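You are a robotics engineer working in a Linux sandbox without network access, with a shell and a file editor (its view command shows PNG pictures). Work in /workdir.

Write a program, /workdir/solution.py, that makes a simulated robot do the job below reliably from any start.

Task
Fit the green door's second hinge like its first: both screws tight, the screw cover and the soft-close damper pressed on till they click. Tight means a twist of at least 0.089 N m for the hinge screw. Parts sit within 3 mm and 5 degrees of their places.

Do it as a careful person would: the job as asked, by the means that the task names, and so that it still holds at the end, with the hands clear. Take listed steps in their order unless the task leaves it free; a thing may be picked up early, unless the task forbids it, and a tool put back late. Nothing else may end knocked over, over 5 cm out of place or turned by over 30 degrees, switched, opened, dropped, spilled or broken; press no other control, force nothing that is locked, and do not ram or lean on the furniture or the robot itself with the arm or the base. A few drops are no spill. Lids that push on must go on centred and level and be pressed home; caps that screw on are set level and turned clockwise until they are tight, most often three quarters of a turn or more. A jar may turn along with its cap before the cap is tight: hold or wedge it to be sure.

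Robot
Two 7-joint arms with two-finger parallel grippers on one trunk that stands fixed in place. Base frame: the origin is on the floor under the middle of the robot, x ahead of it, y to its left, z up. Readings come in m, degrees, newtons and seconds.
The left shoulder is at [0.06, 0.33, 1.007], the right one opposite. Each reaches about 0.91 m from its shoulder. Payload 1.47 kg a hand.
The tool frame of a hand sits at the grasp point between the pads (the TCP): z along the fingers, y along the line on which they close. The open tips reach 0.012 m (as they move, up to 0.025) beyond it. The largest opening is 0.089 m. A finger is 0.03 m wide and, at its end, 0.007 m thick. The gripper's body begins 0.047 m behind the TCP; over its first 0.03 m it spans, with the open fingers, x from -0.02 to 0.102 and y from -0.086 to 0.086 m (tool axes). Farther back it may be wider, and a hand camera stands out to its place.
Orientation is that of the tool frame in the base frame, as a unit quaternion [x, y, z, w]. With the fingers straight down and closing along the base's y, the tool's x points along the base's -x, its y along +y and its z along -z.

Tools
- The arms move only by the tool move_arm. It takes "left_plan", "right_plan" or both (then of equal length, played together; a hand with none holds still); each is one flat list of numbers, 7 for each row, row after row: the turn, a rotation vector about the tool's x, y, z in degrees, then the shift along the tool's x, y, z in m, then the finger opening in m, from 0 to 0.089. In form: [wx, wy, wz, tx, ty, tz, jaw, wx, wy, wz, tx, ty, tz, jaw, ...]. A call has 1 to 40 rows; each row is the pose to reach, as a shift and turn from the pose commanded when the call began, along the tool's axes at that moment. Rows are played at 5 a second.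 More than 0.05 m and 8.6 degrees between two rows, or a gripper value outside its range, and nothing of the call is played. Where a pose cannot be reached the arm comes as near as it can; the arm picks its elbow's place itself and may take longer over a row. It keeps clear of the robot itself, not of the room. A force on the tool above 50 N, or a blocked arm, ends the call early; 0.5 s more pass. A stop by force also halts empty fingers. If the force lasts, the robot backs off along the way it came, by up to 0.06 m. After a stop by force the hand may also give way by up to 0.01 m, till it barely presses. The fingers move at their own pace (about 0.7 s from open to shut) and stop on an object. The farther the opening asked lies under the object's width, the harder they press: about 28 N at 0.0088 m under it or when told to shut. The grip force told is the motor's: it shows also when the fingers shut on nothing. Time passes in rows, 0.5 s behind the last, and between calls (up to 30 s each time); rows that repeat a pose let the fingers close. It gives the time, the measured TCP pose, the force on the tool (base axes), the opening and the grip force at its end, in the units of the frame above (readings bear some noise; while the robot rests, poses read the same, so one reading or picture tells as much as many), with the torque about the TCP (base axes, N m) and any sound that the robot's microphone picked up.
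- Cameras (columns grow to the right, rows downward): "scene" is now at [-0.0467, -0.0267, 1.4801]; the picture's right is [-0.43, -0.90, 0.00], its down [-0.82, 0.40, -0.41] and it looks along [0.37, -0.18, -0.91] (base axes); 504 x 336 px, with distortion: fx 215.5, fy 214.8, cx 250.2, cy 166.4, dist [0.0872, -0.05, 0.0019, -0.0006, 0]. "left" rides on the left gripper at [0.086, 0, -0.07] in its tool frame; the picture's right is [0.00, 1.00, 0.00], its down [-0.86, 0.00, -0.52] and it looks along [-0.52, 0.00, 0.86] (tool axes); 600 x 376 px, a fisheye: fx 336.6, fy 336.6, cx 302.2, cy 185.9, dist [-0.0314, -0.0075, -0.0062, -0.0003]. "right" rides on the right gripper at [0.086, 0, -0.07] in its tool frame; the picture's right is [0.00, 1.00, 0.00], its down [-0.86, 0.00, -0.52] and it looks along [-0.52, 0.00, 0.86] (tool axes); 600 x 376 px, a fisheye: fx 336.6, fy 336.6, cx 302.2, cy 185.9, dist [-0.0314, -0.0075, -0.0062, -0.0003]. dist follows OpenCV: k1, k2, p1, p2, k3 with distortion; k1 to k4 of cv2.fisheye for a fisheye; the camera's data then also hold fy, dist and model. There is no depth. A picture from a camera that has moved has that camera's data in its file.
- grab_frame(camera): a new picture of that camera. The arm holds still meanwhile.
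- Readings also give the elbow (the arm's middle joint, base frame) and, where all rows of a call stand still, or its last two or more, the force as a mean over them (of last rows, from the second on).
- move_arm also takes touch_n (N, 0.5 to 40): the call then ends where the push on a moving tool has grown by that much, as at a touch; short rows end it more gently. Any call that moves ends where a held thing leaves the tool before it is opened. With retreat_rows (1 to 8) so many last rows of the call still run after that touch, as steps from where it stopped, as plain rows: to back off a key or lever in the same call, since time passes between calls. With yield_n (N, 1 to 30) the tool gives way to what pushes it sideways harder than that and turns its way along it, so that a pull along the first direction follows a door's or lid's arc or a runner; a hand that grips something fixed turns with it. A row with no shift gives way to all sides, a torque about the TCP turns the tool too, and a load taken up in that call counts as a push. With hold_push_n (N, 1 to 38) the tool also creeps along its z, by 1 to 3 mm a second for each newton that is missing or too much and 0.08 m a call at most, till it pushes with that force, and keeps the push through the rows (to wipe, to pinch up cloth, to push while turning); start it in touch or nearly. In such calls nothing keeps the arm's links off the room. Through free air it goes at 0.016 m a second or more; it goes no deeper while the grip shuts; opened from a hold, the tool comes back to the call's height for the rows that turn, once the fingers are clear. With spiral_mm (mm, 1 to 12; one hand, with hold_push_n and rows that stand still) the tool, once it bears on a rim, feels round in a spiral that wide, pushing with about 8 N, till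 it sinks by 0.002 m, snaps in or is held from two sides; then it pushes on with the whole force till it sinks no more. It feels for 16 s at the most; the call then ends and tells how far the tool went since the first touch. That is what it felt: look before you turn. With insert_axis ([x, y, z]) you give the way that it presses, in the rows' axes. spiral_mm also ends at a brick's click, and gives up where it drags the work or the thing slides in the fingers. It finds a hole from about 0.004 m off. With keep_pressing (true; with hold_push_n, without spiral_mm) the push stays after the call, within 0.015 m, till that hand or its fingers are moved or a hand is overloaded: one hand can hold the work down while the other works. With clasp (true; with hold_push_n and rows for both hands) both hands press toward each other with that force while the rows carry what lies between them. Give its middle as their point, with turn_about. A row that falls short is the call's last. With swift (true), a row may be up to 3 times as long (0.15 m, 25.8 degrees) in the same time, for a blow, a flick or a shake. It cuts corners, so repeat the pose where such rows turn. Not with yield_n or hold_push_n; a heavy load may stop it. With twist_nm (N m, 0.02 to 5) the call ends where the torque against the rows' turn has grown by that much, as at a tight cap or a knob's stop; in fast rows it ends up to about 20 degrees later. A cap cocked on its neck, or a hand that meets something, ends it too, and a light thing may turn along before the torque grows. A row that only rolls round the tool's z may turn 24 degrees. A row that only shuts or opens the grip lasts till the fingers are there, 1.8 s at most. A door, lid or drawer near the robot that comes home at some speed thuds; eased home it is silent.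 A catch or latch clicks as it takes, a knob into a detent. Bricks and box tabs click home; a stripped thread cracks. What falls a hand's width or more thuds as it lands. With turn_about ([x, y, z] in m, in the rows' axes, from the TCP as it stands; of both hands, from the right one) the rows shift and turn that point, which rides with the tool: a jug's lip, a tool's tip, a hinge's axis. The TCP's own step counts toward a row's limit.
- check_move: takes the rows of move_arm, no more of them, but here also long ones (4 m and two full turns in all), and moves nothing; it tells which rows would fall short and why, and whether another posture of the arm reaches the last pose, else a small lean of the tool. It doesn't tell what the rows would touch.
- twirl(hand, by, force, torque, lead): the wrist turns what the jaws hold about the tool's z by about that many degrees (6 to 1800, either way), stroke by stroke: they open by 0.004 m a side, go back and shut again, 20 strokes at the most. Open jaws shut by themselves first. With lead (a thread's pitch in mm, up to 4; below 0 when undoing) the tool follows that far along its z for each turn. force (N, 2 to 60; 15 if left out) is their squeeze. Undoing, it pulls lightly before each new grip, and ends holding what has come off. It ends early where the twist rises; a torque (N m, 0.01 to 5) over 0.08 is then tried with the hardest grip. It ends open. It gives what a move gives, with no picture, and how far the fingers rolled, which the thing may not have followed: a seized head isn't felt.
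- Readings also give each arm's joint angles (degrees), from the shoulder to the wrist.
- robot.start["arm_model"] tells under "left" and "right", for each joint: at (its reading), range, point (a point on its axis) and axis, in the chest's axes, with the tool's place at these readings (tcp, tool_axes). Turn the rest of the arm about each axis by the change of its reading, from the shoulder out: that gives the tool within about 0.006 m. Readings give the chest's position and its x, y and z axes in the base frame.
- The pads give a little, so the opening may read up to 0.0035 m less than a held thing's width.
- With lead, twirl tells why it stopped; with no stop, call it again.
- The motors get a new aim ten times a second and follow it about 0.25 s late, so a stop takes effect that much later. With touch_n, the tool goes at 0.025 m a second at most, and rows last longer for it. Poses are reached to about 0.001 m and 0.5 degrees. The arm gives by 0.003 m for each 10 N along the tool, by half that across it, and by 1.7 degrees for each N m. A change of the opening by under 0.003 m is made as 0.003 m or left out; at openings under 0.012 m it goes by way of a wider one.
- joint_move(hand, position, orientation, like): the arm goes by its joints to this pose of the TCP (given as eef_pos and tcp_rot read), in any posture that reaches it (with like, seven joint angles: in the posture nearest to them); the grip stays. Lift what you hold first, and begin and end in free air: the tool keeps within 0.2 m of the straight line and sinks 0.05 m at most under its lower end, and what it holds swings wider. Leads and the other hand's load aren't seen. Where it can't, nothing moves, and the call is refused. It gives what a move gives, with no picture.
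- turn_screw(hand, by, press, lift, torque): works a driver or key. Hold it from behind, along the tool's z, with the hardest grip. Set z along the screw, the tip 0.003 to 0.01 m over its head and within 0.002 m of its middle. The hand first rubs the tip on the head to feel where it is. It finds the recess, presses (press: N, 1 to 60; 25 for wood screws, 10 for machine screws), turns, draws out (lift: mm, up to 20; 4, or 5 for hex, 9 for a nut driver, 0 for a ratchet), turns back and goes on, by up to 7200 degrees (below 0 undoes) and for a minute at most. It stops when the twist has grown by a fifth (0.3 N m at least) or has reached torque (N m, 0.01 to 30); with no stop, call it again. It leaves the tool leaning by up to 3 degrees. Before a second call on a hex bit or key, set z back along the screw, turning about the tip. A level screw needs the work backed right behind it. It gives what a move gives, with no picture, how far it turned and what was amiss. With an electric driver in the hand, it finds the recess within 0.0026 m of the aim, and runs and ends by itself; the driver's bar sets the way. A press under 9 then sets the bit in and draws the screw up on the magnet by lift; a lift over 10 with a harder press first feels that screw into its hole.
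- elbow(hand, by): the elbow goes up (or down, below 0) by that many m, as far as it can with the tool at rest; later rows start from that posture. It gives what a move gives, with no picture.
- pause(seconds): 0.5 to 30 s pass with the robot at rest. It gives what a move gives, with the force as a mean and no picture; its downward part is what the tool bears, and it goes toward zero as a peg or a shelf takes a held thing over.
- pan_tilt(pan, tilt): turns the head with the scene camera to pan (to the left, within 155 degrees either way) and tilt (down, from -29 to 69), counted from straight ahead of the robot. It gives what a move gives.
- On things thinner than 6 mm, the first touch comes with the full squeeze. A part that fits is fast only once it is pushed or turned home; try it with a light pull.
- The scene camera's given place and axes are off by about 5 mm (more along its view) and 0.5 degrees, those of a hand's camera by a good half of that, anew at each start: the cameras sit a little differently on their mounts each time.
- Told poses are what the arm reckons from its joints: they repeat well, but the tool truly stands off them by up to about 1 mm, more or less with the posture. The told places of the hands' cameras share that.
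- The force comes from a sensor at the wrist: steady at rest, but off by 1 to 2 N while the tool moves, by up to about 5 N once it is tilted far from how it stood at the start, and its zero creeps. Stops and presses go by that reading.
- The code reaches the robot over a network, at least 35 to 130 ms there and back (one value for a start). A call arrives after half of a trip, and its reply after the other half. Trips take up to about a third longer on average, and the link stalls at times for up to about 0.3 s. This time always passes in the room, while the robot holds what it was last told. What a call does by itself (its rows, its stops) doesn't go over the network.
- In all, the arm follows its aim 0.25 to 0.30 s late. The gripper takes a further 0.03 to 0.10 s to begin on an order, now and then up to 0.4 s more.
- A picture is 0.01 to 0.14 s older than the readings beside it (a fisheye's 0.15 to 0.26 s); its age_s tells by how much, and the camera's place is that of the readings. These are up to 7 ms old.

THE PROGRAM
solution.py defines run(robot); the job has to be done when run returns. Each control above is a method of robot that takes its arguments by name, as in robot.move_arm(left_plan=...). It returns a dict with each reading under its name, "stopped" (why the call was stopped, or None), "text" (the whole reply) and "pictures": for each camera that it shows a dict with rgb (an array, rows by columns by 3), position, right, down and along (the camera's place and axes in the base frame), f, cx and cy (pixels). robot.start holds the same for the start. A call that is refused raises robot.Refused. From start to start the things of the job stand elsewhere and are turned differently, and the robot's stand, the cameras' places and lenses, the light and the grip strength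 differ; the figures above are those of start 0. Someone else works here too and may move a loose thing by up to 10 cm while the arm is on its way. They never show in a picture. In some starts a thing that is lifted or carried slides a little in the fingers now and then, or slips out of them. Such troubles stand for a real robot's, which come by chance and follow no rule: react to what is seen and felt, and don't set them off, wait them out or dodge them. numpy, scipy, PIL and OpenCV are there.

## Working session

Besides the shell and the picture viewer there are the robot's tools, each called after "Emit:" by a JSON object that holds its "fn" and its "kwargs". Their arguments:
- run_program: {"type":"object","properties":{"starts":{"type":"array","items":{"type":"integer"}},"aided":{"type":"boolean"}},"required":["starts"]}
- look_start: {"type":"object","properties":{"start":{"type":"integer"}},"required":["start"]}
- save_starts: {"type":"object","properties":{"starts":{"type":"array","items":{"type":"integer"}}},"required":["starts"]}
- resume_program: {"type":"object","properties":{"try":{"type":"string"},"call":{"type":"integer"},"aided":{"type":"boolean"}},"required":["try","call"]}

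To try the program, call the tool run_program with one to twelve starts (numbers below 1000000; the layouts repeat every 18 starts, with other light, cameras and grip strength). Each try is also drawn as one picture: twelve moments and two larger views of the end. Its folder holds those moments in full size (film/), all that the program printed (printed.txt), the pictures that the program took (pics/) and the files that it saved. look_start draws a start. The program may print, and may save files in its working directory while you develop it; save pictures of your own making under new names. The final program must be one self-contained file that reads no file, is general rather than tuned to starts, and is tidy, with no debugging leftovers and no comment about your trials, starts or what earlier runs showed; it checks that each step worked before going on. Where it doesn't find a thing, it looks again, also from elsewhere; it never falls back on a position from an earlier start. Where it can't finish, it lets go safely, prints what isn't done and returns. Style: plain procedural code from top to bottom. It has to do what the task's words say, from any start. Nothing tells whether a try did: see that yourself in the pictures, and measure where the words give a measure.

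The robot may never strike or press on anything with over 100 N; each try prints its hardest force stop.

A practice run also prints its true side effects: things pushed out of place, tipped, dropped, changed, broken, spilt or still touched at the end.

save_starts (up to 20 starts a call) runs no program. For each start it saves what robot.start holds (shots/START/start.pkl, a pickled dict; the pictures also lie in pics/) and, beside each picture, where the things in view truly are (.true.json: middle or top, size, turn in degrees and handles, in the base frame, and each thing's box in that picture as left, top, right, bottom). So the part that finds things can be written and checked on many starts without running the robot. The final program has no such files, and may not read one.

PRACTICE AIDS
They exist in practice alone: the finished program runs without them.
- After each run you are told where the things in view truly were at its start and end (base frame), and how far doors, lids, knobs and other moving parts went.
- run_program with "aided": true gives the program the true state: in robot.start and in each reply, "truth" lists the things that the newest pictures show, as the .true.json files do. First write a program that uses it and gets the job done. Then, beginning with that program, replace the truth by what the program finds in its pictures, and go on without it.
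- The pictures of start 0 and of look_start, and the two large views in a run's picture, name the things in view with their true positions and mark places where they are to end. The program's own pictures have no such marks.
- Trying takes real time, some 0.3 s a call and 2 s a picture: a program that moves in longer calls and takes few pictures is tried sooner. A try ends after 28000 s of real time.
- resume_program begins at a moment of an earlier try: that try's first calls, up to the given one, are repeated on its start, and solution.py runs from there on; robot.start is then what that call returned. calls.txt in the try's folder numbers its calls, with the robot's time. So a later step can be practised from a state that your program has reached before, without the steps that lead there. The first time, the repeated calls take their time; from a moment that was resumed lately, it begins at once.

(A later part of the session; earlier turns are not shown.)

View /workdir/view/a.png

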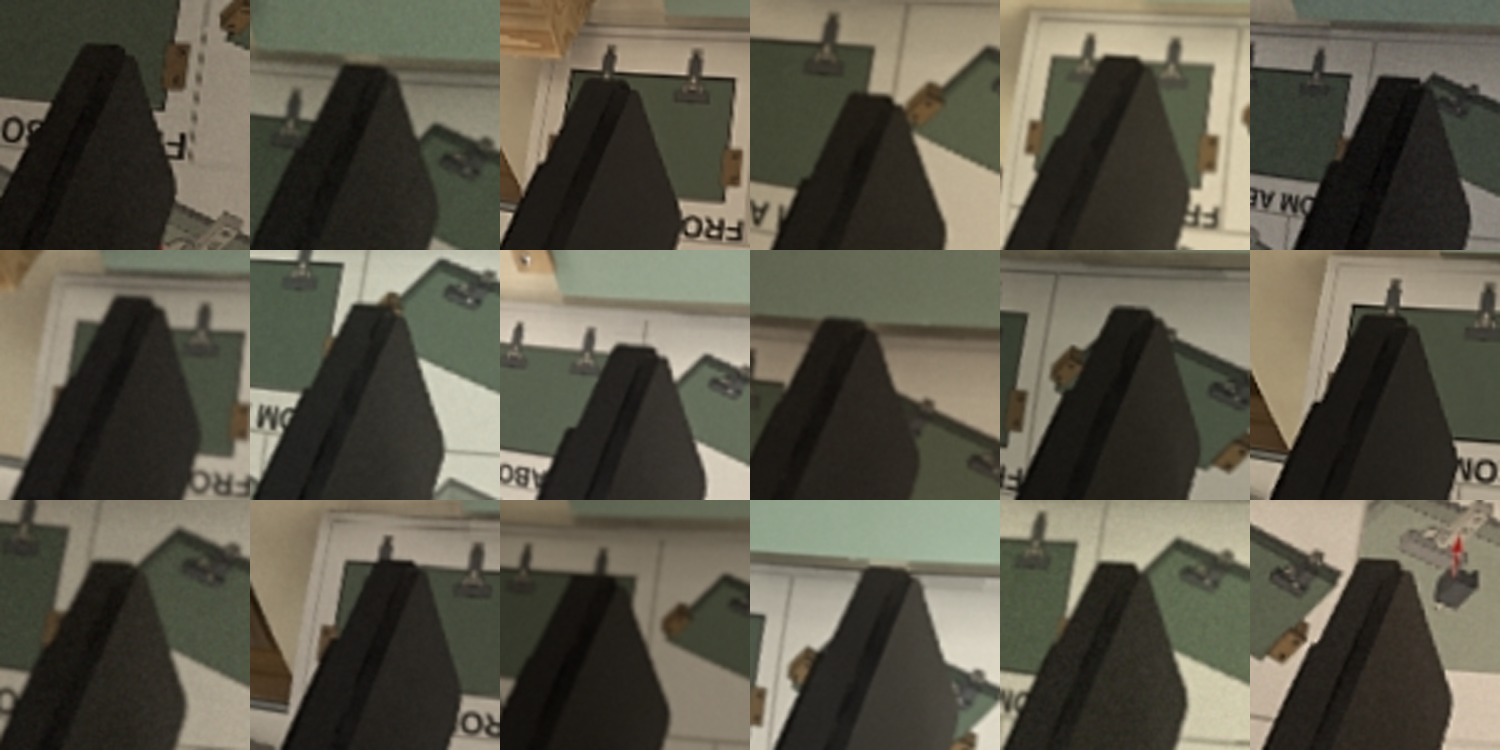

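```bash
cd /workdir; cat > dev/kin.py <<'E'
import pickle,numpy as np
from scipy.spatial.transform import Rotation as Rot
from scipy.optimize import least_squares
st=pickle.load(open('/workdir/shots/0/start.pkl','rb'))
def fk(h,q,full=False):
    m=st['arm_model'][h]; R=np.eye(3); t=np.zeros(3); pts=[]
    for a,p,q0,qi in zip(m['axis'],m['point'],m['at'],q):
        a=np.array(a);p=np.array(p); pts.append(R@p+t+[0,0,1.007])
        Ri=Rot.from_rotvec(a/np.linalg.norm(a)*np.radians(qi-q0)).as_matrix()
        t=t+R@(p-Ri@p); R=R@Ri
    P=R@np.array(m['tcp'])+t+[0,0,1.007]; RR=R@np.array(m['tool_axes']).T
    return (P,RR,np.array(pts)) if full else (P,RR)
def down(yaw=0.0, pitch=0.0, roll=0.0):
    return Rot.from_euler('z',yaw,degrees=True).as_matrix()@np.diag([-1.0,1.0,-1.0])@Rot.from_euler('yx',[pitch,roll],degrees=True).as_matrix()
def ik(h,p,R,q0):
    rg=np.array(st['arm_model'][h]['range'])
    def f(q):
        P,RR=fk(h,q); return np.r_[(P-p)*1000,Rot.from_matrix(R.T@RR).as_rotvec(degrees=True)*3,(q-q0)*0.002]
    s=least_squares(f,np.clip(q0,rg[:,0]+3,rg[:,1]-3),bounds=(rg[:,0]+2,rg[:,1]-2)); return s.x,np.linalg.norm(s.fun[:6])
if __name__=='__main__':
    np.set_printoptions(precision=3,suppress=True,linewidth=200)
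    for p,yaw,pitch in [((.36,-.1,1.0),180,0),((.36,-.1,1.0),0,0),((.41,-.09,.8),180,0),((.41,-.09,.8),90,0),((.24,-.25,.76),180,0),((.4,.22,.76),180,0),((.41,-.09,.96),180,0),((.3,-.14,.78),180,-45),((.3,-.14,.78),180,45),((.3,-.14,.78),90,55),((.3,-.14,.78),90,-55),((.3,-.14,.78),180,55),((.3,-.14,.78),180,-55)]:
        q,e=ik('right',np.array(p),down(yaw,pitch),np.array([40,0,0,70,0,70,0.]));print(p,yaw,pitch,q.round(0),round(e,2),fk('right',q,True)[2][[3,4]].ravel(),down(yaw,pitch)[:,2])
    q,e=ik('left',np.array([.3,.5,1.05]),down(180),np.array([-30,0,0,70,0,70,0.]));print(q,e,fk('left',q,True)[2])
E
python3 dev/kin.py
```

```text
(0.36, -0.1, 1.0) 180 0 [ 34. -19.   3. 131.   1.  68.  36.] 0.0 [ 0.021 -0.352  1.301  0.299 -0.145  1.247] [ 0.  0. -1.]
(0.36, -0.1, 1.0) 0 0 [  60.  -20.  -20.  130.   -7.   69. -136.] 0.0 [ 0.048 -0.386  1.299  0.305 -0.153  1.247] [ 0.  0. -1.]
(0.41, -0.09, 0.8) 180 0 [ 40.   8.  -6. 138.   2.  34.  33.] 0.0 [ 0.135 -0.273  1.289  0.346 -0.132  1.047] [ 0.  0. -1.]
(0.41, -0.09, 0.8) 90 0 [ 49.   9. -15. 138.   4.  34. 122.] 0.0 [ 0.131 -0.267  1.289  0.345 -0.13   1.047] [ 0.  0. -1.]
(0.24, -0.25, 0.76) 180 0 [ 63. -38. -64. 179. -63.  39.  61.] 0.0 [ 0.027 -0.497  1.251  0.204 -0.317  1.007] [ 0.  0. -1.]
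(0.4, 0.22, 0.76) 180 0 [63. 49. -6. 80.  6. 51. 55.] 0.0 [ 0.183 -0.106  1.16   0.357  0.158  1.007] [ 0.  0. -1.]
(0.41, -0.09, 0.96) 180 0 [ 35.  -8.  -1. 127.  -0.  61.  35.] 0.0 [ 0.069 -0.324  1.304  0.347 -0.133  1.207] [ 0.  0. -1.]
(0.3, -0.14, 0.78) 180 -45 [ 31.  22.  -6. 127.  20.  75.  12.] 0.0 [ 0.198 -0.253  1.259  0.422 -0.156  1.007] [-0.707  0.    -0.707]
(0.3, -0.14, 0.78) 180 45 [  52.   -7.    2.  169. -107.   36.  155.] 0.0 [ 0.067 -0.318  1.304  0.174 -0.172  1.003] [ 0.707 -0.    -0.707]
(0.3, -0.14, 0.78) 90 55 [ 81.  29. -24. 125. -17.  77. 157.] 0.0 [ 0.11  -0.151  1.239  0.27   0.022  0.979] [-0.    -0.819 -0.574]
(0.3, -0.14, 0.78) 90 -55 [ 23.   3. -16. 164.  89.  55.  16.] 0.0 [ 0.126 -0.317  1.297  0.279 -0.3    0.981] [ 0.     0.819 -0.574]
(0.3, -0.14, 0.78) 180 55 [  53.   -2.   12.  170. -107.   50.  166.] 0.0 [ 0.077 -0.289  1.301  0.14  -0.158  0.982] [ 0.819 -0.    -0.574]
(0.3, -0.14, 0.78) 180 -55 [ 28.  30.  -5. 119.  21.  85.  10.] 0.0 [ 0.231 -0.243  1.234  0.459 -0.154  0.983] [-0.819  0.    -0.574]
[-25.213 -36.92   -7.386 135.48   -4.486  81.241 -30.437] 0.00013413658164250885 [[ 0.06   0.33   1.007]
 [ 0.06   0.33   1.007]
 [-0.099  0.255  1.241]
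 [-0.064  0.279  1.273]
 [ 0.234  0.462  1.297]
 [ 0.234  0.462  1.297]
 [ 0.3    0.5    1.2  ]]
```

```bash
cd /workdir; cat > dev/base.py <<'E'
import numpy as np, cv2, json, pickle
from scipy.spatial.transform import Rotation as Rot
np.set_printoptions(precision=4,suppress=True,linewidth=200)

def pose(r, hand='right'):
    return np.array(r[hand+'_eef_pos'],float), Rot.from_quat(r[hand+'_tcp_rot']).as_matrix()

def down(yaw=0.0, pitch=0.0, roll=0.0):
    R0=np.diag([-1.0,1.0,-1.0])
    return Rot.from_euler('z',yaw,degrees=True).as_matrix()@R0@Rot.from_euler('yx',[pitch,roll],degrees=True).as_matrix()
def quat(R): return [float(v) for v in Rot.from_matrix(R).as_quat()]
class S: pass
def init(robot):
    S.r=robot.start; S.robot=robot; S.log=[]
    S.jaw={h:min(0.089,robot.start[h+'_gripper_width']) for h in('left','right')}

def go(p,R,jaw=None,step=0.04,ang=8.0,hold=1,hand='right',quiet=False,**kw):
    if jaw is None: jaw=S.jaw[hand]
    S.jaw[hand]=jaw
    p0,R0=pose(S.r,hand); p=np.asarray(p,float)
    d=R0.T@(p-p0); w=Rot.from_matrix(R0.T@R).as_rotvec(degrees=True)
    n=int(max(1,np.ceil(np.linalg.norm(d)/step),np.ceil(np.linalg.norm(w)/ang)))
    rows=[[*(w*k/n),*(d*k/n),jaw] for k in range(1,n+1)]; rows+=[rows[-1]]*hold
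    r=S.robot.move_arm(**{hand+'_plan':[float(v) for row in rows for v in row]},**kw)
    S.r=r
    pm,Rm=pose(r,hand)
    e=(pm-p)*1000; ea=Rot.from_matrix(R.T@Rm).as_rotvec(degrees=True)
    if not quiet or np.abs(e).max()>2 or np.abs(ea).max()>1 or r['stopped']:
        print('go',hand,np.round(p,4),'err',np.round(e,1),np.round(ea,2),r['stopped'],r[hand+'_force'],r[hand+'_gripper_width'],r[hand+'_grip_force'],r[hand+'_joint angles'], [l for l in r['text'].split('\n') if ':' not in l or 'sound' in l or 'hear' in l])
    return r
def shot(tag,h='right'):
    r=S.robot.grab_frame(camera=h); p,R=pose(S.r,h if h!='scene' else 'right')
    S.log.append(dict(tag=tag,cam=r['pictures'][h],p=p,R=R,jaw=S.r['right_gripper_width'],truth=r.get('truth')))
    return r
def save(): pickle.dump(S.log,open('log.pkl','wb'))
def home(robot):
    S.r=robot.joint_move(hand='left',position=[.3,.5,1.08],orientation=quat(down(180)),like=[-25,-37,-7,135,-4,81,-30])
    S.r=robot.joint_move(hand='right',position=[.36,-.1,1.04],orientation=quat(down(180)),like=[34,-19,3,131,1,68,36])
def look(tag,target,yaw,pitch,dist,jaw=None):
    R=down(yaw,pitch); along=R@np.array([-.517,0,.856])
    cam=np.asarray(target)-dist*(R@Rot.from_euler('y',-8,degrees=True).apply([-.517,0,.856]))
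    go(cam-R@np.array([.086,0,-.07]),R,jaw=jaw,hold=2,quiet=True); return shot(tag)
E
cat > dev/ex1.py <<'E'
def run(robot):
    init(robot); home(robot); print(S.r['text'])
    r=shot('scene','scene'); print(r.keys())
    B=[0.41,-0.09,0.765]
    for yaw,pitch,dist in[(180,30,.30),(180,30,.17),(180,0,.19),(180,-20,.2),(110,0,.19),(60,10,.19),(120,30,.17),(240,10,.19),(300,0,.19)][:8]:
        look('bore',B,yaw,pitch,dist)
    H=[0.385,0.075,0.79]
    for yaw,pitch,dist in[(240,30,.18),(180,35,.17),(180,0,.19),(180,-30,.19),(120,0,.18),(90,-25,.19),(90,35,.17),(50,-10,.18)]:
        look('h1',H,yaw,pitch,dist)
    go([.3,0.06,.9],down(90),quiet=True)
    D=[0.282,0.062,0.751]
    for yaw,pitch,dist in[(47,-25,.17),(47,30,.15),(90,0,.16),(137,-25,.17),(180,0,.16),(227,-15,.17)]:
        look('damper',D,yaw,pitch,dist)
    go([.3,-0.06,.9],down(180),quiet=True)
    for yaw,pitch,dist in[(180,-15,.17),(180,30,.17),(100,-25,.17),(100,30,.17),(50,0,.17)]:
        look('cover',[0.274,-0.059,0.745],yaw,pitch,dist)
    for yaw,pitch,dist in[(50,-10,.16),(70,30,.15),(155,30,.15),(155,-20,.17)]:
        look('screw',[0.351,-0.068,0.743],yaw,pitch,dist)
    for yaw,pitch,dist in[(160,-5,.18),(165,35,.17),(120,0,.18),(75,-25,.18),(75,30,.17),(30,-10,.18)]:
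        look('hinge',[0.297,-0.238,0.752],yaw,pitch,dist)
    go([.28,-0.1,.9],down(90),quiet=True)
    go([.28,0.0,.80],down(180),quiet=True)
    for jaw in(0.089,0.06,0.04,0.02,0.012,0.006,0.0):
        y=0.0 if jaw<0.05 else 0.16
        go([.28,0.0,.83],down(180),quiet=True,jaw=jaw) if 0 else None
        p,_=pose(S.r); go([p[0],p[1],.82],down(180),quiet=True); go([.28,0.17,.82],down(180),jaw=jaw,hold=5,quiet=True); go([.28,0.17,.775],down(180),hold=2,quiet=True)
        shot('jaw')
        r=go([.28,0.17,.745],down(180),touch_n=2,step=0.002); print('TOUCH',jaw,r['right_eef_pos'],r['right_gripper_width'],r['right_force'])
    print(r['text'])
    go([.28,0.17,.82],down(180))
    save()
E
cat dev/base.py dev/ex1.py > solution.py
```

```text
(no output)
```

Emit:
{"fn": "run_program", "kwargs": {"starts": [0], "aided": true}}

```text
start 0: the program ran to its end; ended at 160 s after 117 calls; force stops 0; side effects: dh block tipped; dh block was pushed out of place; picture: runs/003_start0/film.png
truly, at the start (base frame, m): loose cup hinge middle [0.297, -0.238, 0.752], turned -15.0 degrees; hinge screw middle [0.351, -0.068, 0.743], turned -113.0 degrees; hinge screw middle [0.357, -0.134, 0.743], turned -34.0 degrees; hinge screw cover middle [0.274, -0.059, 0.745], turned 12.0 degrees; soft-close damper middle [0.282, 0.062, 0.751], turned 137.0 degrees; electric cross screwdriver middle [0.469, -0.235, 0.899], turned -91.0 degrees; way bar (green end pushed in: it drives in; red: o middle [0.464, -0.235, 0.848], slid to 0.005 (shut -0.005, open 0.005); electric cross screwdriver shaft middle [0.47, -0.235, 0.795], turned to 0.0 degrees (shut 0.0, open 360.0); tool block middle [0.47, -0.235, 0.775], turned -91.0 degrees; hinge leaflet middle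 [0.709, -0.015, 0.873], turned -90.0 degrees; handover label middle [0.433, 0.335, 0.8], turned -90.0 degrees; label feeder middle [0.473, 0.335, 0.77], turned -90.0 degrees
truly, at the end (base frame, m): loose cup hinge middle [0.243, -0.237, 0.755], turned -95.0 degrees; hinge screw middle [0.351, -0.068, 0.743], turned -113.0 degrees; hinge screw middle [0.357, -0.134, 0.743], turned -34.0 degrees; hinge screw cover middle [0.274, -0.059, 0.745], turned 12.0 degrees; soft-close damper middle [0.282, 0.062, 0.751], turned 137.0 degrees; handover label middle [0.433, 0.335, 0.8], turned -90.0 degrees; label feeder middle [0.473, 0.335, 0.77], turned -90.0 degrees; handover box right inner wall middle [0.357, 0.432, 0.741], turned to -0.0 degrees (shut 90.0, open 0.0); handover box right wall top middle [0.357, 0.464, 0.741], turned to -0.0 degrees (shut 90.0, open 0.0); handover box right front ear middle [0.277, 0.508, 0.741], turned to -0.0 degrees (shut 90.0, open 0.0); handover box right outer wall middle [0.357, 0.497, 0.741], turned to -0.0 degrees (shut 90.0, open 0.0); handover box front wall middle [0.276, 0.61, 0.741], turned to 0.0 degrees (shut 90.0, open 0.0); handover box middle [0.357, 0.61, 0.741], turned -90.0 degrees; handover box right back ear middle [0.437, 0.508, 0.741], turned to 0.0 degrees (shut 90.0, open 0.0); electric cross screwdriver middle [0.292, -0.216, 0.776], turned -90.0 degrees; handover box back wall middle [0.438, 0.61, 0.741], turned to -0.0 degrees (shut 90.0, open 0.0)
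truly, parts that move: way bar (green end pushed in: it drives in; red: o slides from -5 (shut) to 5 (open) mm: 5 at the start, 5 to 5 on the way, 5 at the end; electric cross screwdriver shaft turns from 0 (shut) to 360 (open) degrees: 0 at the start, 0 to 0 on the way, 0 at the end; handover box right front ear turns from 90 (shut) to 0 (open) degrees: -0 at the start, -0 to -0 on the way, -0 at the end; handover box right outer wall turns from 90 (shut) to 0 (open) degrees: -0 at the start, -0 to -0 on the way, -0 at the end; handover box right wall top turns from 90 (shut) to 0 (open) degrees: -0 at the start, -0 to -0 on the way, -0 at the end; handover box right inner wall turns from 90 (shut) to 0 (open) degrees: -0 at the start, -0 to -0 on the way, -0 at the end; handover box front wall turns from 90 (shut) to 0 (open) degrees: 0 at the start, 0 to 0 on the way, 0 at the end; handover box right back ear turns from 90 (shut) to 0 (open) degrees: 0 at the start, 0 to 0 on the way, 0 at the end
] [ 0.11  0.11 -0.  ] stopped in row 8 (right hand): the force on the tool changed by as much as was asked; the commanded pose now lies on the row's line, as far along as the tool got [0.2, -0.1, 0.4] 0.02 0.0 [70.3, 31.0, -4.3, 110.5, 3.4, 38.5, 63.9] []
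TOUCH 0.02 [0.2802, 0.1704, 0.7654] 0.02 [0.2, -0.1, 0.4]
go right [0.28  0.17  0.745] err [-0.7 -0.7 20.3] [ 0.  0. -0.] stopped in row 7 (right hand): the force on the tool changed by as much as was asked; the commanded pose now lies on the row's line, as far along as the tool got [0.2, 0.1, 0.3] 0.0121 0.0 [69.8, 30.9, -3.7, 110.6, 3.0, 38.6, 64.2] []
TOUCH 0.012 [0.2793, 0.1693, 0.7653] 0.0121 [0.2, 0.1, 0.3]
go right [0.28  0.17  0.745] err [-0.5  0.4 20.2] [ 0.23 -0.34 -0.  ] stopped in row 7 (right hand): the force on the tool changed by as much as was asked; the commanded pose now lies on the row's line, as far along as the tool got [-0.1, 0.1, 0.2] 0.0059 0.0 [69.0, 31.1, -3.0, 110.3, 3.2, 38.7, 63.9] []
TOUCH 0.006 [0.2795, 0.1704, 0.7652] 0.0059 [-0.1, 0.1, 0.2]
go right [0.28  0.17  0.745] err [-0.5  0.1 19.5] [-0.11  0.   -0.  ] stopped in row 8 (right hand): the force on the tool changed by as much as was asked; the commanded pose now lies on the row's line, as far along as the tool got [0.1, 0.0, 0.3] 0.0 22.7 [69.0, 31.1, -2.9, 110.3, 2.3, 38.7, 64.8] []
TOUCH 0.0 [0.2795, 0.1701, 0.7645] 0.0 [0.1, 0.0, 0.3]
t: 158.5
left_eef_pos: [0.3, 0.4999, 1.0801]
left_tcp_rot: [1.0, 0.0, 0.001, 0.0]
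left_force: [0.1, -0.1, 0.0]
left_wrist_torque: [0.01, 0.03, -0.01]
left_gripper_width: 0.0887
left_grip_force: 0.1
left_joint angles: [-27.7, -36.2, -5.3, 130.2, -3.1, 85.8, -31.7]
left_elbow: [-0.058, 0.2739, 1.2737]
right_eef_pos: [0.2795, 0.1701, 0.7645]
right_tcp_rot: [1.0, 0.0, 0.0, 0.001]
right_force: [0.1, 0.0, 0.3]
right_wrist_torque: [-0.02, 0.02, -0.01]
right_gripper_width: 0.0
right_grip_force: 22.7
right_joint angles: [69.0, 31.1, -2.9, 110.3, 2.3, 38.7, 64.8]
right_elbow: [0.1329, -0.148, 1.2309]
right joints allow a turn about the tool's z of: [140.0, -280.0]
chest position: [-0.0, -0.0001, 1.007]
chest axes: [[1.0, 0.0, 0.0], [0.0, 1.0, 0.0], [0.0, 0.0, 1.0]]
head pan, tilt: [-25.8, 65.6]
stopped in row 8 (right hand): the force on the tool changed by as much as was asked; the commanded pose now lies on the row's line, as far along as the tool got
go right [0.28 0.17 0.82] err [ 0.2 -0.8  0.1] [ 0.23  0.11 -0.  ] None [0.0, 0.0, -0.2] 0.0 22.8 [68.9, 24.7, -3.0, 109.8, 1.7, 45.3, 65.1] []
```

```bash
cd /workdir; grep -v '^[a-z_ ]*:' runs/003_start0/printed.txt | cut -c1-230 | head -30; ls runs/003_start0; cat > dev/lm.py <<'E'
import sys,pickle,cv2,numpy as np
# usage: log out cols scale idx...
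L=pickle.load(open(sys.argv[1],'rb')); out,cols,sc=sys.argv[2],int(sys.argv[3]),float(sys.argv[4])
idx=[]
for a in sys.argv[5:]:
    if '-' in a: x,y=a.split('-'); idx+=list(range(int(x),int(y)+1))
    else: idx.append(int(a))
idx=[i for i in idx if i<len(L)]
T=[]
for i in idx:
    im=cv2.resize(L[i]['cam']['rgb'][:,:,::-1],(int(600*sc),int(376*sc)),interpolation=cv2.INTER_AREA if sc<1 else cv2.INTER_CUBIC)
    cv2.putText(im,f"{i} {L[i]['tag']}",(3,12),0,0.45,(0,255,255),1); T.append(im)
while len(T)%cols: T.append(T[0]*0)
cv2.imwrite(out,np.vstack([np.hstack(T[i:i+cols]) for i in range(0,len(T),cols)]))
E
python3 dev/lm.py runs/003_start0/log.pkl view/a.png 7 0.45 1-45
python3 - <<'E'
import pickle,numpy as np
np.set_printoptions(precision=4,suppress=True,linewidth=200)
L=pickle.load(open('runs/003_start0/log.pkl','rb'))
for l in L[1::3]:
    c=l['cam'];R=l['R'];print(l['tag'],R.T@(c['position']-l['p']),R.T@c['along'],R.T@c['right'])
E
```

```text
head pan, tilt: [-25.8, 65.6]
dict_keys(['stopped', 'text', 'taken', 'truth', 'pictures'])
go right [ 0.2796 -0.2333  0.8149] err [16.1 -6.3  1.4] [ -0.19 -12.94   1.75] None [-0.4, 0.2, 0.3] 0.0887 0.2 [42.5, -40.9, -24.5, 180.8, -60.3, 33.2, 88.5] []
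go right [ 0.263  -0.2576  0.8158] err [5.6 3.7 0.2] [ 1.02  5.04 -4.94] None [-0.1, 0.2, 0.2] 0.0887 0.0 [28.6, -44.3, -14.1, 180.9, -16.2, 38.3, 175.4] []
go right [0.28  0.17  0.745] err [0.  0.2 7.2] [ 0.    0.   -0.23] stopped in row 14 (right hand): the force on the tool changed by as much as was asked; the commanded pose now lies on the row's line, as far along as the tool got 
TOUCH 0.089 [0.28, 0.1702, 0.7522] 0.0887 [-0.2, 0.2, 0.2]
go right [0.28  0.17  0.745] err [ 0.2  0.6 16. ] [ 0.    0.   -0.23] stopped in row 9 (right hand): the force on the tool changed by as much as was asked; the commanded pose now lies on the row's line, as far along as the tool go
TOUCH 0.06 [0.2802, 0.1706, 0.761] 0.0599 [-0.2, 0.5, 0.4]
go right [0.28  0.17  0.745] err [ 0.1  0.7 19.2] [-0.11  0.   -0.23] stopped in row 7 (right hand): the force on the tool changed by as much as was asked; the commanded pose now lies on the row's line, as far along as the tool go
TOUCH 0.04 [0.2801, 0.1707, 0.7642] 0.04 [-0.2, 0.1, 0.3]
go right [0.28  0.17  0.745] err [ 0.2  0.4 20.4] [ 0.11  0.11 -0.  ] stopped in row 8 (right hand): the force on the tool changed by as much as was asked; the commanded pose now lies on the row's line, as far along as the tool go
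TOUCH 0.02 [0.2802, 0.1704, 0.7654] 0.02 [0.2, -0.1, 0.4]
go right [0.28  0.17  0.745] err [-0.7 -0.7 20.3] [ 0.  0. -0.] stopped in row 7 (right hand): the force on the tool changed by as much as was asked; the commanded pose now lies on the row's line, as far along as the tool got [0.2
TOUCH 0.012 [0.2793, 0.1693, 0.7653] 0.0121 [0.2, 0.1, 0.3]
go right [0.28  0.17  0.745] err [-0.5  0.4 20.2] [ 0.23 -0.34 -0.  ] stopped in row 7 (right hand): the force on the tool changed by as much as was asked; the commanded pose now lies on the row's line, as far along as the tool go
TOUCH 0.006 [0.2795, 0.1704, 0.7652] 0.0059 [-0.1, 0.1, 0.2]
go right [0.28  0.17  0.745] err [-0.5  0.1 19.5] [-0.11  0.   -0.  ] stopped in row 8 (right hand): the force on the tool changed by as much as was asked; the commanded pose now lies on the row's line, as far along as the tool go
TOUCH 0.0 [0.2795, 0.1701, 0.7645] 0.0 [0.1, 0.0, 0.3]
right joints allow a turn about the tool's z of: [140.0, -280.0]
head pan, tilt: [-25.8, 65.6]
stopped in row 8 (right hand): the force on the tool changed by as much as was asked; the commanded pose now lies on the row's line, as far along as the tool got
go right [0.28 0.17 0.82] err [ 0.2 -0.8  0.1] [ 0.23  0.11 -0.  ] None [0.0, 0.0, -0.2] 0.0 22.8 [68.9, 24.7, -3.0, 109.8, 1.7, 45.3, 65.1] []
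calls.txt
film
film.png
log.pkl
pics
printed.txt
solution.py
bore [ 0.087  -0.0002 -0.0696] [-0.5161 -0.0002  0.8565] [-0.0001  1.      0.0001]
bore [ 0.087  -0.0002 -0.0707] [-0.516  -0.001   0.8567] [-0.0006  1.      0.0007]
bore [ 0.0868 -0.0011 -0.0696] [-0.518  -0.0002  0.8554] [-0.0009  0.9999 -0.0003]
h1 [ 0.0872 -0.0001 -0.0693] [-0.5176  0.0003  0.8556] [ 0.0002  1.     -0.0002]
h1 [ 0.0863 -0.0011 -0.0703] [-0.5174  0.0006  0.8558] [-0.0003  0.9999 -0.0009]
h1 [ 0.0856 -0.0007 -0.0698] [-0.5176  0.0002  0.8556] [-0.0005  1.     -0.0005]
damper [ 0.0862 -0.0009 -0.07  ] [-0.5175 -0.0009  0.8557] [-0.0009  1.      0.0005]
damper [ 0.0873  0.0008 -0.07  ] [-0.5183  0.0001  0.8553] [-0.0003  1.     -0.0003]
cover [ 0.0865 -0.0013 -0.0698] [-0.5166  0.0005  0.8562] [0.0014 1.     0.0003]
screw [ 0.0857 -0.0011 -0.0698] [-0.5182  0.0004  0.8552] [0.0011 1.     0.0002]
screw [ 0.087  -0.0003 -0.0703] [-0.5162  0.      0.8565] [0.0003 1.     0.0002]
hinge [ 0.0864 -0.001  -0.07  ] [-0.5167 -0.0003  0.8562] [0.0017 1.     0.0014]
hinge [ 0.0854 -0.0003 -0.0701] [-0.5176 -0.0002  0.8557] [0.0011 1.0001 0.0009]
jaw [ 0.0873 -0.0002 -0.0699] [-0.5177  0.0002  0.8556] [ 0.0004  1.     -0.0001]
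jaw [ 0.0873 -0.0004 -0.0698] [-0.518  -0.0001  0.8554] [0.0003 1.     0.0002]
```

View /workdir/view/a.png

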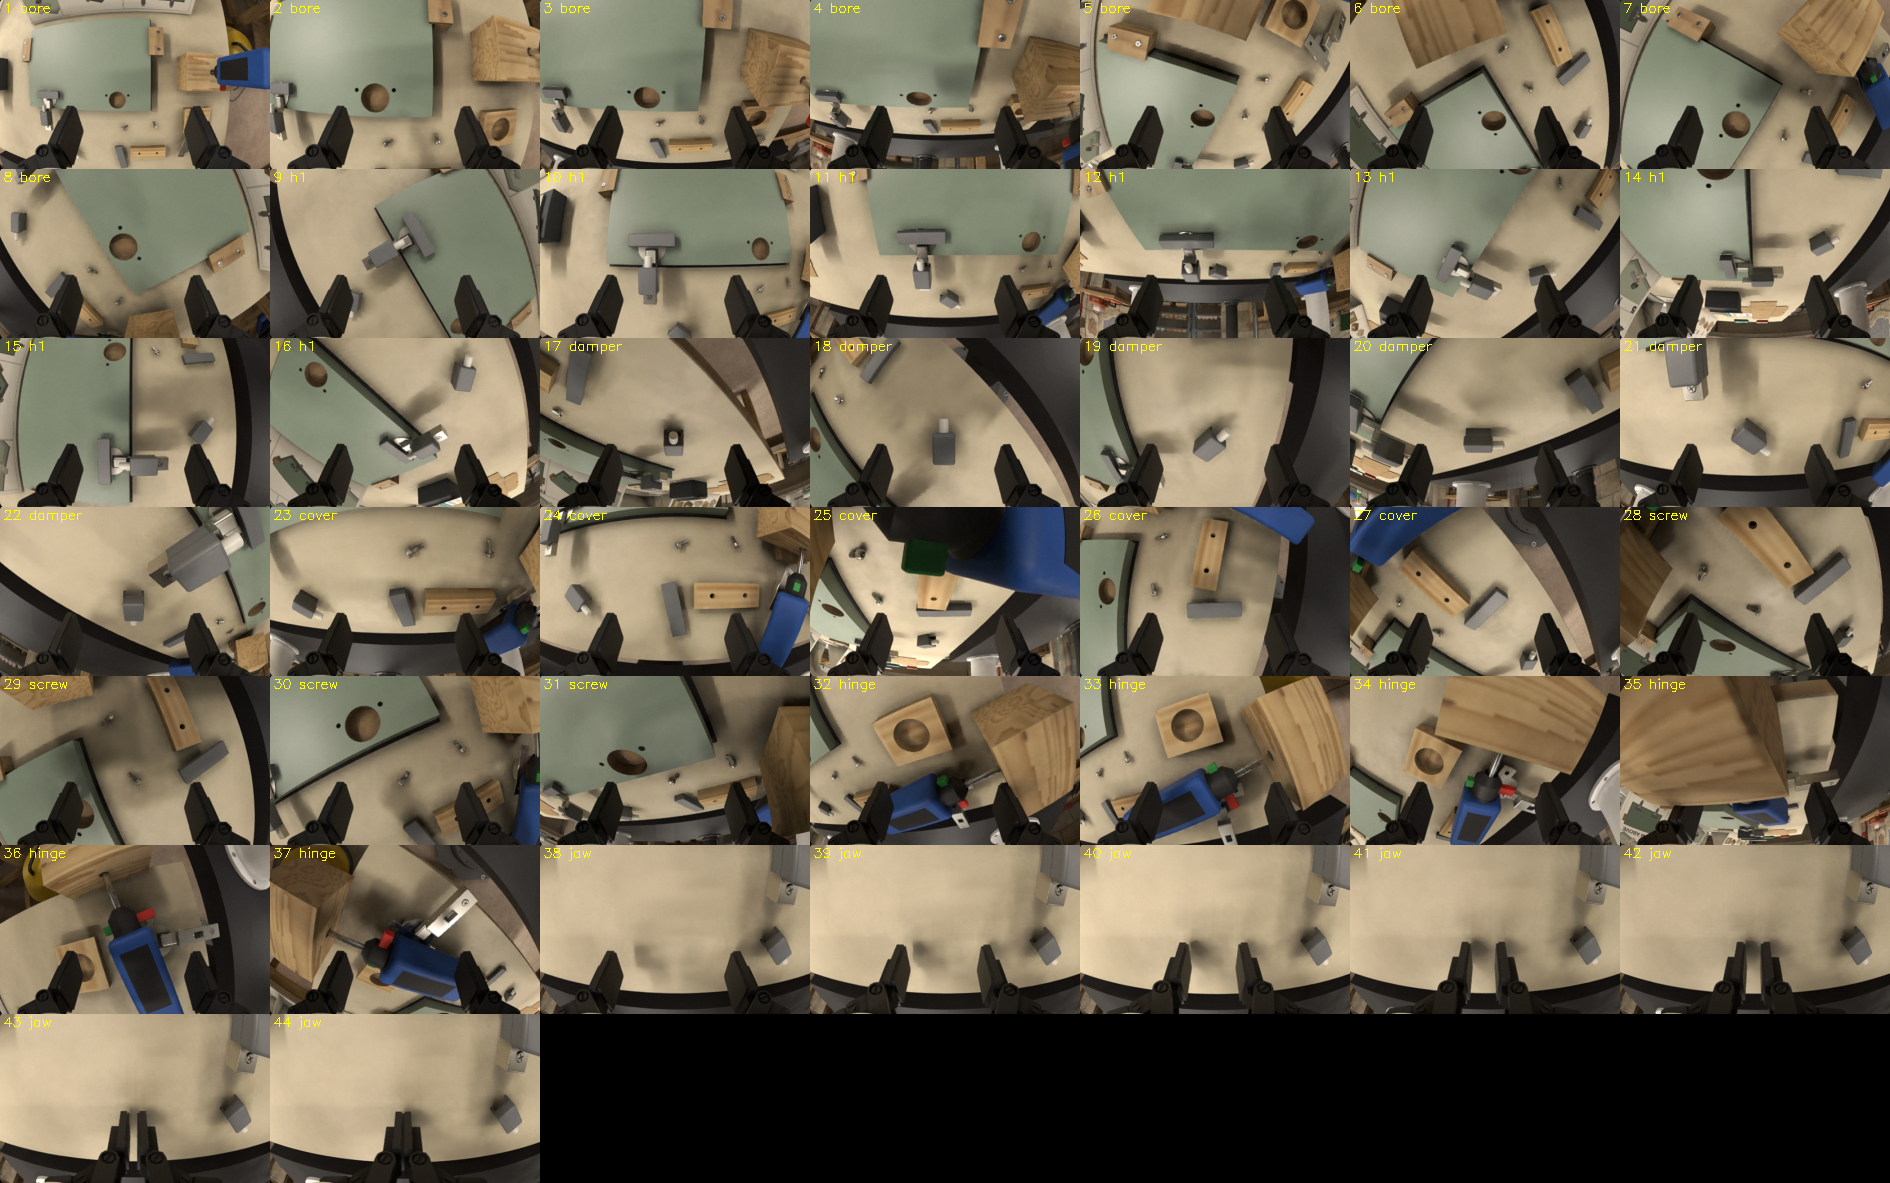

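```bash
cd /workdir; ls runs/003_start0/film; head -12 runs/003_start0/calls.txt; python3 - <<'E'
import pickle,numpy as np,cv2,glob
np.set_printoptions(precision=4,suppress=True,linewidth=200)
L=pickle.load(open('runs/003_start0/log.pkl','rb'))
for l in L[0:6]:
    print(l['p'],[(t['name'],t['centre'],t.get('tilt')) for t in l['truth'] if 'block' in t['name'] or t['name'].endswith('driver')])
E
```

```text
00_0s.png
01_6s.png
02_27s.png
03_40s.png
04_51s.png
05_68s.png
06_80s.png
07_99s.png
08_113s.png
09_126s.png
10_150s.png
11_160s.png
1 3.0 s joint_move
2 6.2 s joint_move
3 6.2 s grab_frame
4 8.1 s move_arm
5 8.2 s grab_frame
6 10.0 s move_arm
7 10.2 s grab_frame
8 12.0 s move_arm
9 12.1 s grab_frame
10 13.7 s move_arm
11 13.8 s grab_frame
12 16.9 s move_arm
[ 0.3603 -0.0996  1.0395] [('electric cross screwdriver', [0.469, -0.235, 0.899], 0), ('tool block', [0.47, -0.235, 0.775], 0)]
[ 0.4181 -0.091   0.958 ] [('electric cross screwdriver', [0.469, -0.235, 0.899], 0), ('tool block', [0.47, -0.235, 0.775], 0)]
[ 0.3973 -0.0897  0.8291] [('tool block', [0.47, -0.235, 0.775], 0), ('electric cross screwdriver', [0.469, -0.235, 0.899], 0)]
[ 0.4439 -0.0906  0.843 ] [('electric cross screwdriver', [0.469, -0.235, 0.899], 0), ('tool block', [0.47, -0.235, 0.775], 0)]
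[ 0.4773 -0.0895  0.8308] [('tool block', [0.47, -0.235, 0.775], 0), ('electric cross screwdriver', [0.469, -0.235, 0.899], 0)]
[ 0.422  -0.1222  0.8425] [('tool block', [0.462, -0.237, 0.783], 12), ('electric cross screwdriver', [0.434, -0.244, 0.904], 14)]
```

View /workdir/runs/003_start0/film.png

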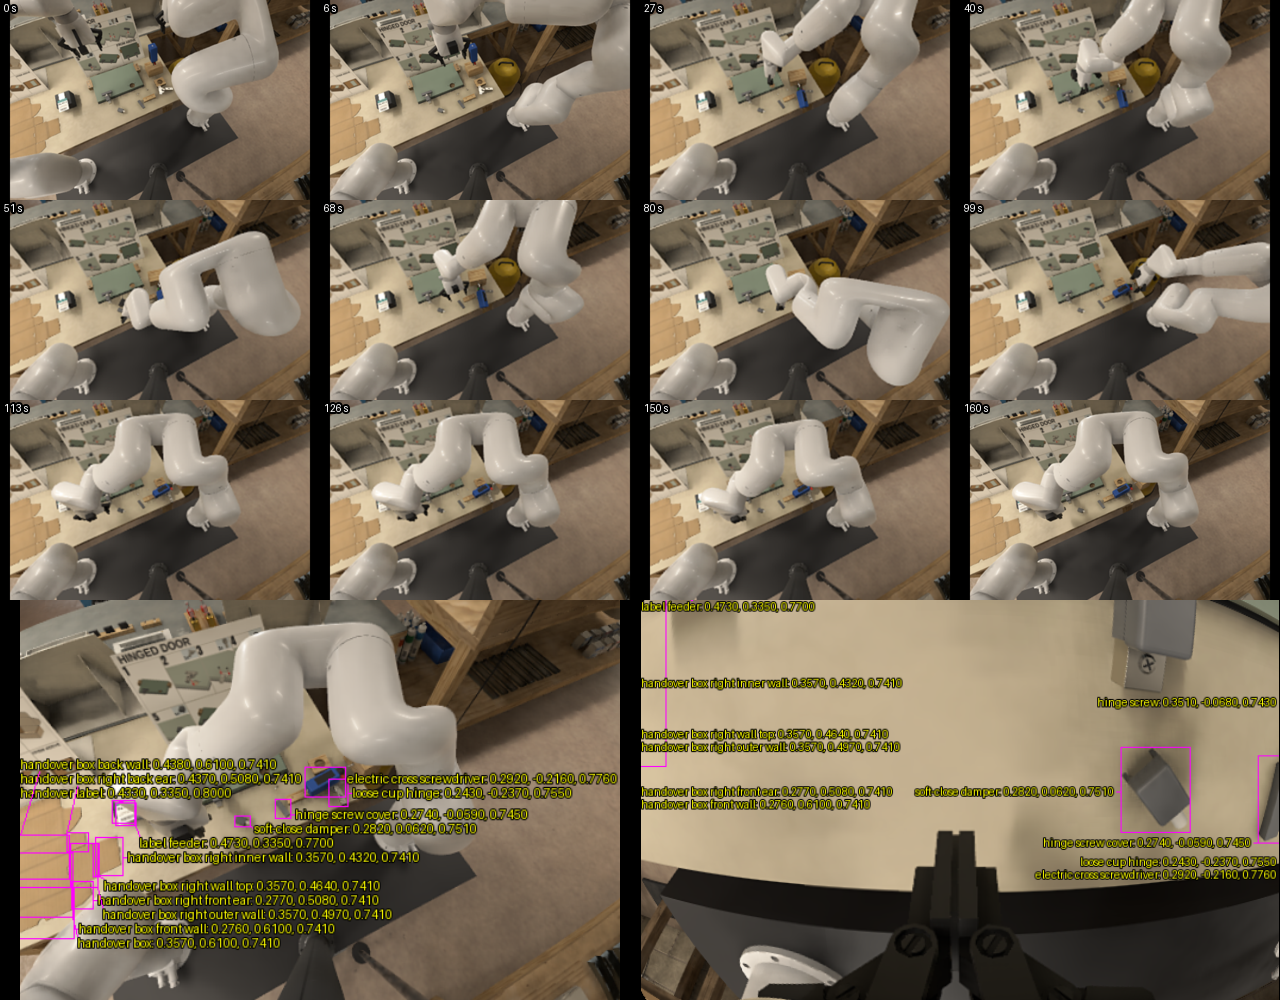

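```bash
cd /workdir; cat > dev/geo.py <<'E'
import numpy as np, cv2, pickle
from scipy.spatial.transform import Rotation as Rot
from scipy.optimize import least_squares
from scipy import ndimage as ndi
np.set_printoptions(precision=4,suppress=True,linewidth=200)
MOUNT_R=Rot.from_euler('y',-31.15,degrees=True).as_matrix()@np.array([[0,-1,0],[1,0,0],[0,0,1.]])
MOUNT_P=np.array([.086,0,-.07])
def campose(l,x=np.zeros(6),mode='cam'):
    c=l['cam']
    if mode=='cam': C=np.array(c['position']); R=np.array([c['right'],c['down'],c['along']]).T; R=Rot.from_matrix(R).as_matrix()
    else: C=l['p']+l['R']@MOUNT_P; R=l['R']@MOUNT_R
    return C+R@MOUNT_R.T@x[:3], R@Rot.from_rotvec(x[3:6]).as_matrix()
def proj(l,P,x=np.zeros(6),mode='cam'):
    C,R=campose(l,x,mode); c=l['cam']; q=(np.asarray(P)-C)@R
    r=np.hypot(q[...,0],q[...,1])+1e-12; t=np.arctan2(r,q[...,2]); k=c['dist']; t2=t*t
    td=t*(1+t2*(k[0]+t2*(k[1]+t2*(k[2]+t2*k[3]))))
    fs=1+(x[6] if len(x)>6 else 0)
    return np.stack([c['cx']+fs*c['f']*td*q[...,0]/r,c['cy']+fs*c['fy']*td*q[...,1]/r],-1)
def ray(l,uv,x=np.zeros(6),mode='cam'):
    C,R=campose(l,x,mode); c=l['cam']; uv=np.asarray(uv,float)
    a=(uv[...,0]-c['cx'])/c['f']; b=(uv[...,1]-c['cy'])/c['fy']; td=np.hypot(a,b)+1e-12; t=td.copy(); k=c['dist']
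    for _ in range(12):
        t2=t*t; t=td/(1+t2*(k[0]+t2*(k[1]+t2*(k[2]+t2*k[3]))))
    return C,np.stack([np.sin(t)*a/td,np.sin(t)*b/td,np.cos(t)],-1)@R.T
def onz(l,uv,z,x=np.zeros(6),mode='cam'):
    C,d=ray(l,uv,x,mode); return C+d*((z-C[2])/d[...,2])[...,None]
def ortho(l,O,ex,ey,n,m,res,x=np.zeros(6),mode='cam'):
    i,j=np.meshgrid((np.arange(n)-(n-1)/2)*res,(np.arange(m)-(m-1)/2)*res)
    P=np.asarray(O)+i[...,None]*np.asarray(ex)+j[...,None]*np.asarray(ey)
    uv=proj(l,P,x,mode).astype(np.float32)
    return cv2.remap(l['cam']['rgb'],uv[...,0],uv[...,1],cv2.INTER_CUBIC)
E
cat > dev/ba1.py <<'E'
from geo import *
L=pickle.load(open('../runs/003_start0/log.pkl','rb'))
def dots(l):
    g=l['cam']['rgb'].astype(np.float32).mean(2); bg=cv2.morphologyEx(cv2.GaussianBlur(g,(0,0),.7),cv2.MORPH_CLOSE,cv2.getStructuringElement(2,(21,21)))
    d=1-g/np.maximum(bg,1); lab,n=ndi.label((d>.55)&(bg>50)); out=[]
    for k,s in enumerate(ndi.find_objects(lab)):
        m=lab==k+1
        if 6<m.sum()<260 and s[0].start>2 and s[1].start>2 and s[0].stop<373 and s[1].stop<597:
            mm=ndi.binary_dilation(m,iterations=2); w=np.clip((d-.15)/.6,0,1)*mm; cy,cx=ndi.center_of_mass(w); out.append((cx,cy))
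    return np.array(out)
l=L[2]; D=dots(l); print(np.c_[D,onz(l,D,.765)])
l=L[24]; D=dots(l); print(np.c_[D,onz(l,D,.755)])
l=L[1]; D=dots(l); print(np.c_[D,onz(l,D,.765)])
pickle.dump([dots(l) if i else None for i,l in enumerate(L)],open('dots.pkl','wb'))
E
cd dev; python3 ba1.py
```

```text
[[577.9874  47.8648   0.5403  -0.2986   0.765 ]
 [356.7051  50.5197   0.5072  -0.1183   0.765 ]
 [362.4436  56.6331   0.5038  -0.1213   0.765 ]
 [364.2743 142.882    0.4569  -0.1209   0.765 ]
 [575.4912 115.1301   0.4845  -0.2789   0.765 ]
 [471.0466 181.5401   0.4376  -0.1824   0.765 ]
 [497.2845 182.4047   0.4373  -0.2009   0.765 ]
 [ 46.4933 197.4359   0.4272   0.0763   0.765 ]
 [219.8767 191.4753   0.4321  -0.0474   0.765 ]
 [ 52.7918 197.8064   0.4271   0.0697   0.765 ]
 [214.9562 196.5995   0.4295  -0.0447   0.765 ]
 [192.2481 199.5075   0.4279  -0.0322   0.765 ]
 [274.7224 200.2322   0.4278  -0.0757   0.765 ]
 [208.807  201.1469   0.4271  -0.0414   0.765 ]
 [ 41.9685 215.1257   0.4154   0.0821   0.765 ]
 [ 29.7345 224.5819   0.4082   0.0972   0.765 ]
 [210.0672 215.3295   0.4198  -0.042    0.765 ]
 [212.3428 223.7573   0.4154  -0.0431   0.765 ]
 [217.8191 237.4702   0.4083  -0.0459   0.765 ]
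 [442.4434 237.33     0.4074  -0.1652   0.765 ]
 [ 12.9798 246.0753   0.3904   0.1228   0.765 ]
 [261.2564 317.0773   0.3647  -0.0676   0.765 ]]
[[ 56.4774  32.7826   0.4017   0.1042   0.755 ]
 [430.6054  72.7519   0.3571  -0.125    0.755 ]
 [ 20.1898  83.9309   0.3708   0.1368   0.755 ]
 [578.6349  92.4461   0.3608  -0.2433   0.755 ]
 [588.8134  94.9372   0.3611  -0.2564   0.755 ]
 [587.1497 120.6981   0.3422  -0.2497   0.755 ]
 [571.9812 143.3071   0.3255  -0.2292   0.755 ]
 [588.8068 165.2277   0.3122  -0.2483   0.755 ]
 [314.2743 209.9705   0.2879  -0.0644   0.755 ]
 [455.171  196.2235   0.2937  -0.1363   0.755 ]
 [569.6631 196.3195   0.2921  -0.2258   0.755 ]
 [382.118  197.2761   0.2936  -0.097    0.755 ]
 [463.1411 225.4132   0.2785  -0.1417   0.755 ]
 [ 87.6119 229.901    0.2748   0.0624   0.755 ]
 [150.5419 236.8287   0.2732   0.0195   0.755 ]
 [221.1376 340.8168   0.2174  -0.0156   0.755 ]
 [312.3918 344.7008   0.217   -0.0637   0.755 ]]
[[ 83.6664   4.7787   0.6736   0.1745   0.765 ]
 [334.3586  54.2788   0.574   -0.121    0.765 ]
 [559.9276  87.7494   0.5681  -0.399    0.765 ]
 [ 67.1406 115.1234   0.5314   0.1694   0.765 ]
 [529.0092 100.4706   0.5447  -0.3397   0.765 ]
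 [478.0313 152.8379   0.4838  -0.2637   0.765 ]
 [470.2349 160.2443   0.4763  -0.2542   0.765 ]
 [478.1887 163.1284   0.4737  -0.2636   0.765 ]
 [131.2617 211.1006   0.4279   0.0771   0.765 ]
 [249.874  221.5989   0.4202  -0.0437   0.765 ]
 [235.7908 211.8531   0.4289  -0.031    0.765 ]
 [284.5424 211.9441   0.429   -0.075    0.765 ]
 [113.8503 229.5731   0.4085   0.1001   0.765 ]
 [ 89.9521 331.7248   0.283    0.1572   0.765 ]
 [ 92.9703 341.5632   0.2698   0.1561   0.765 ]
 [103.7118 340.1962   0.2757   0.1378   0.765 ]
 [348.2654 340.2853   0.3011  -0.1351   0.765 ]
 [309.0927 341.4303   0.3011  -0.0968   0.765 ]]
```

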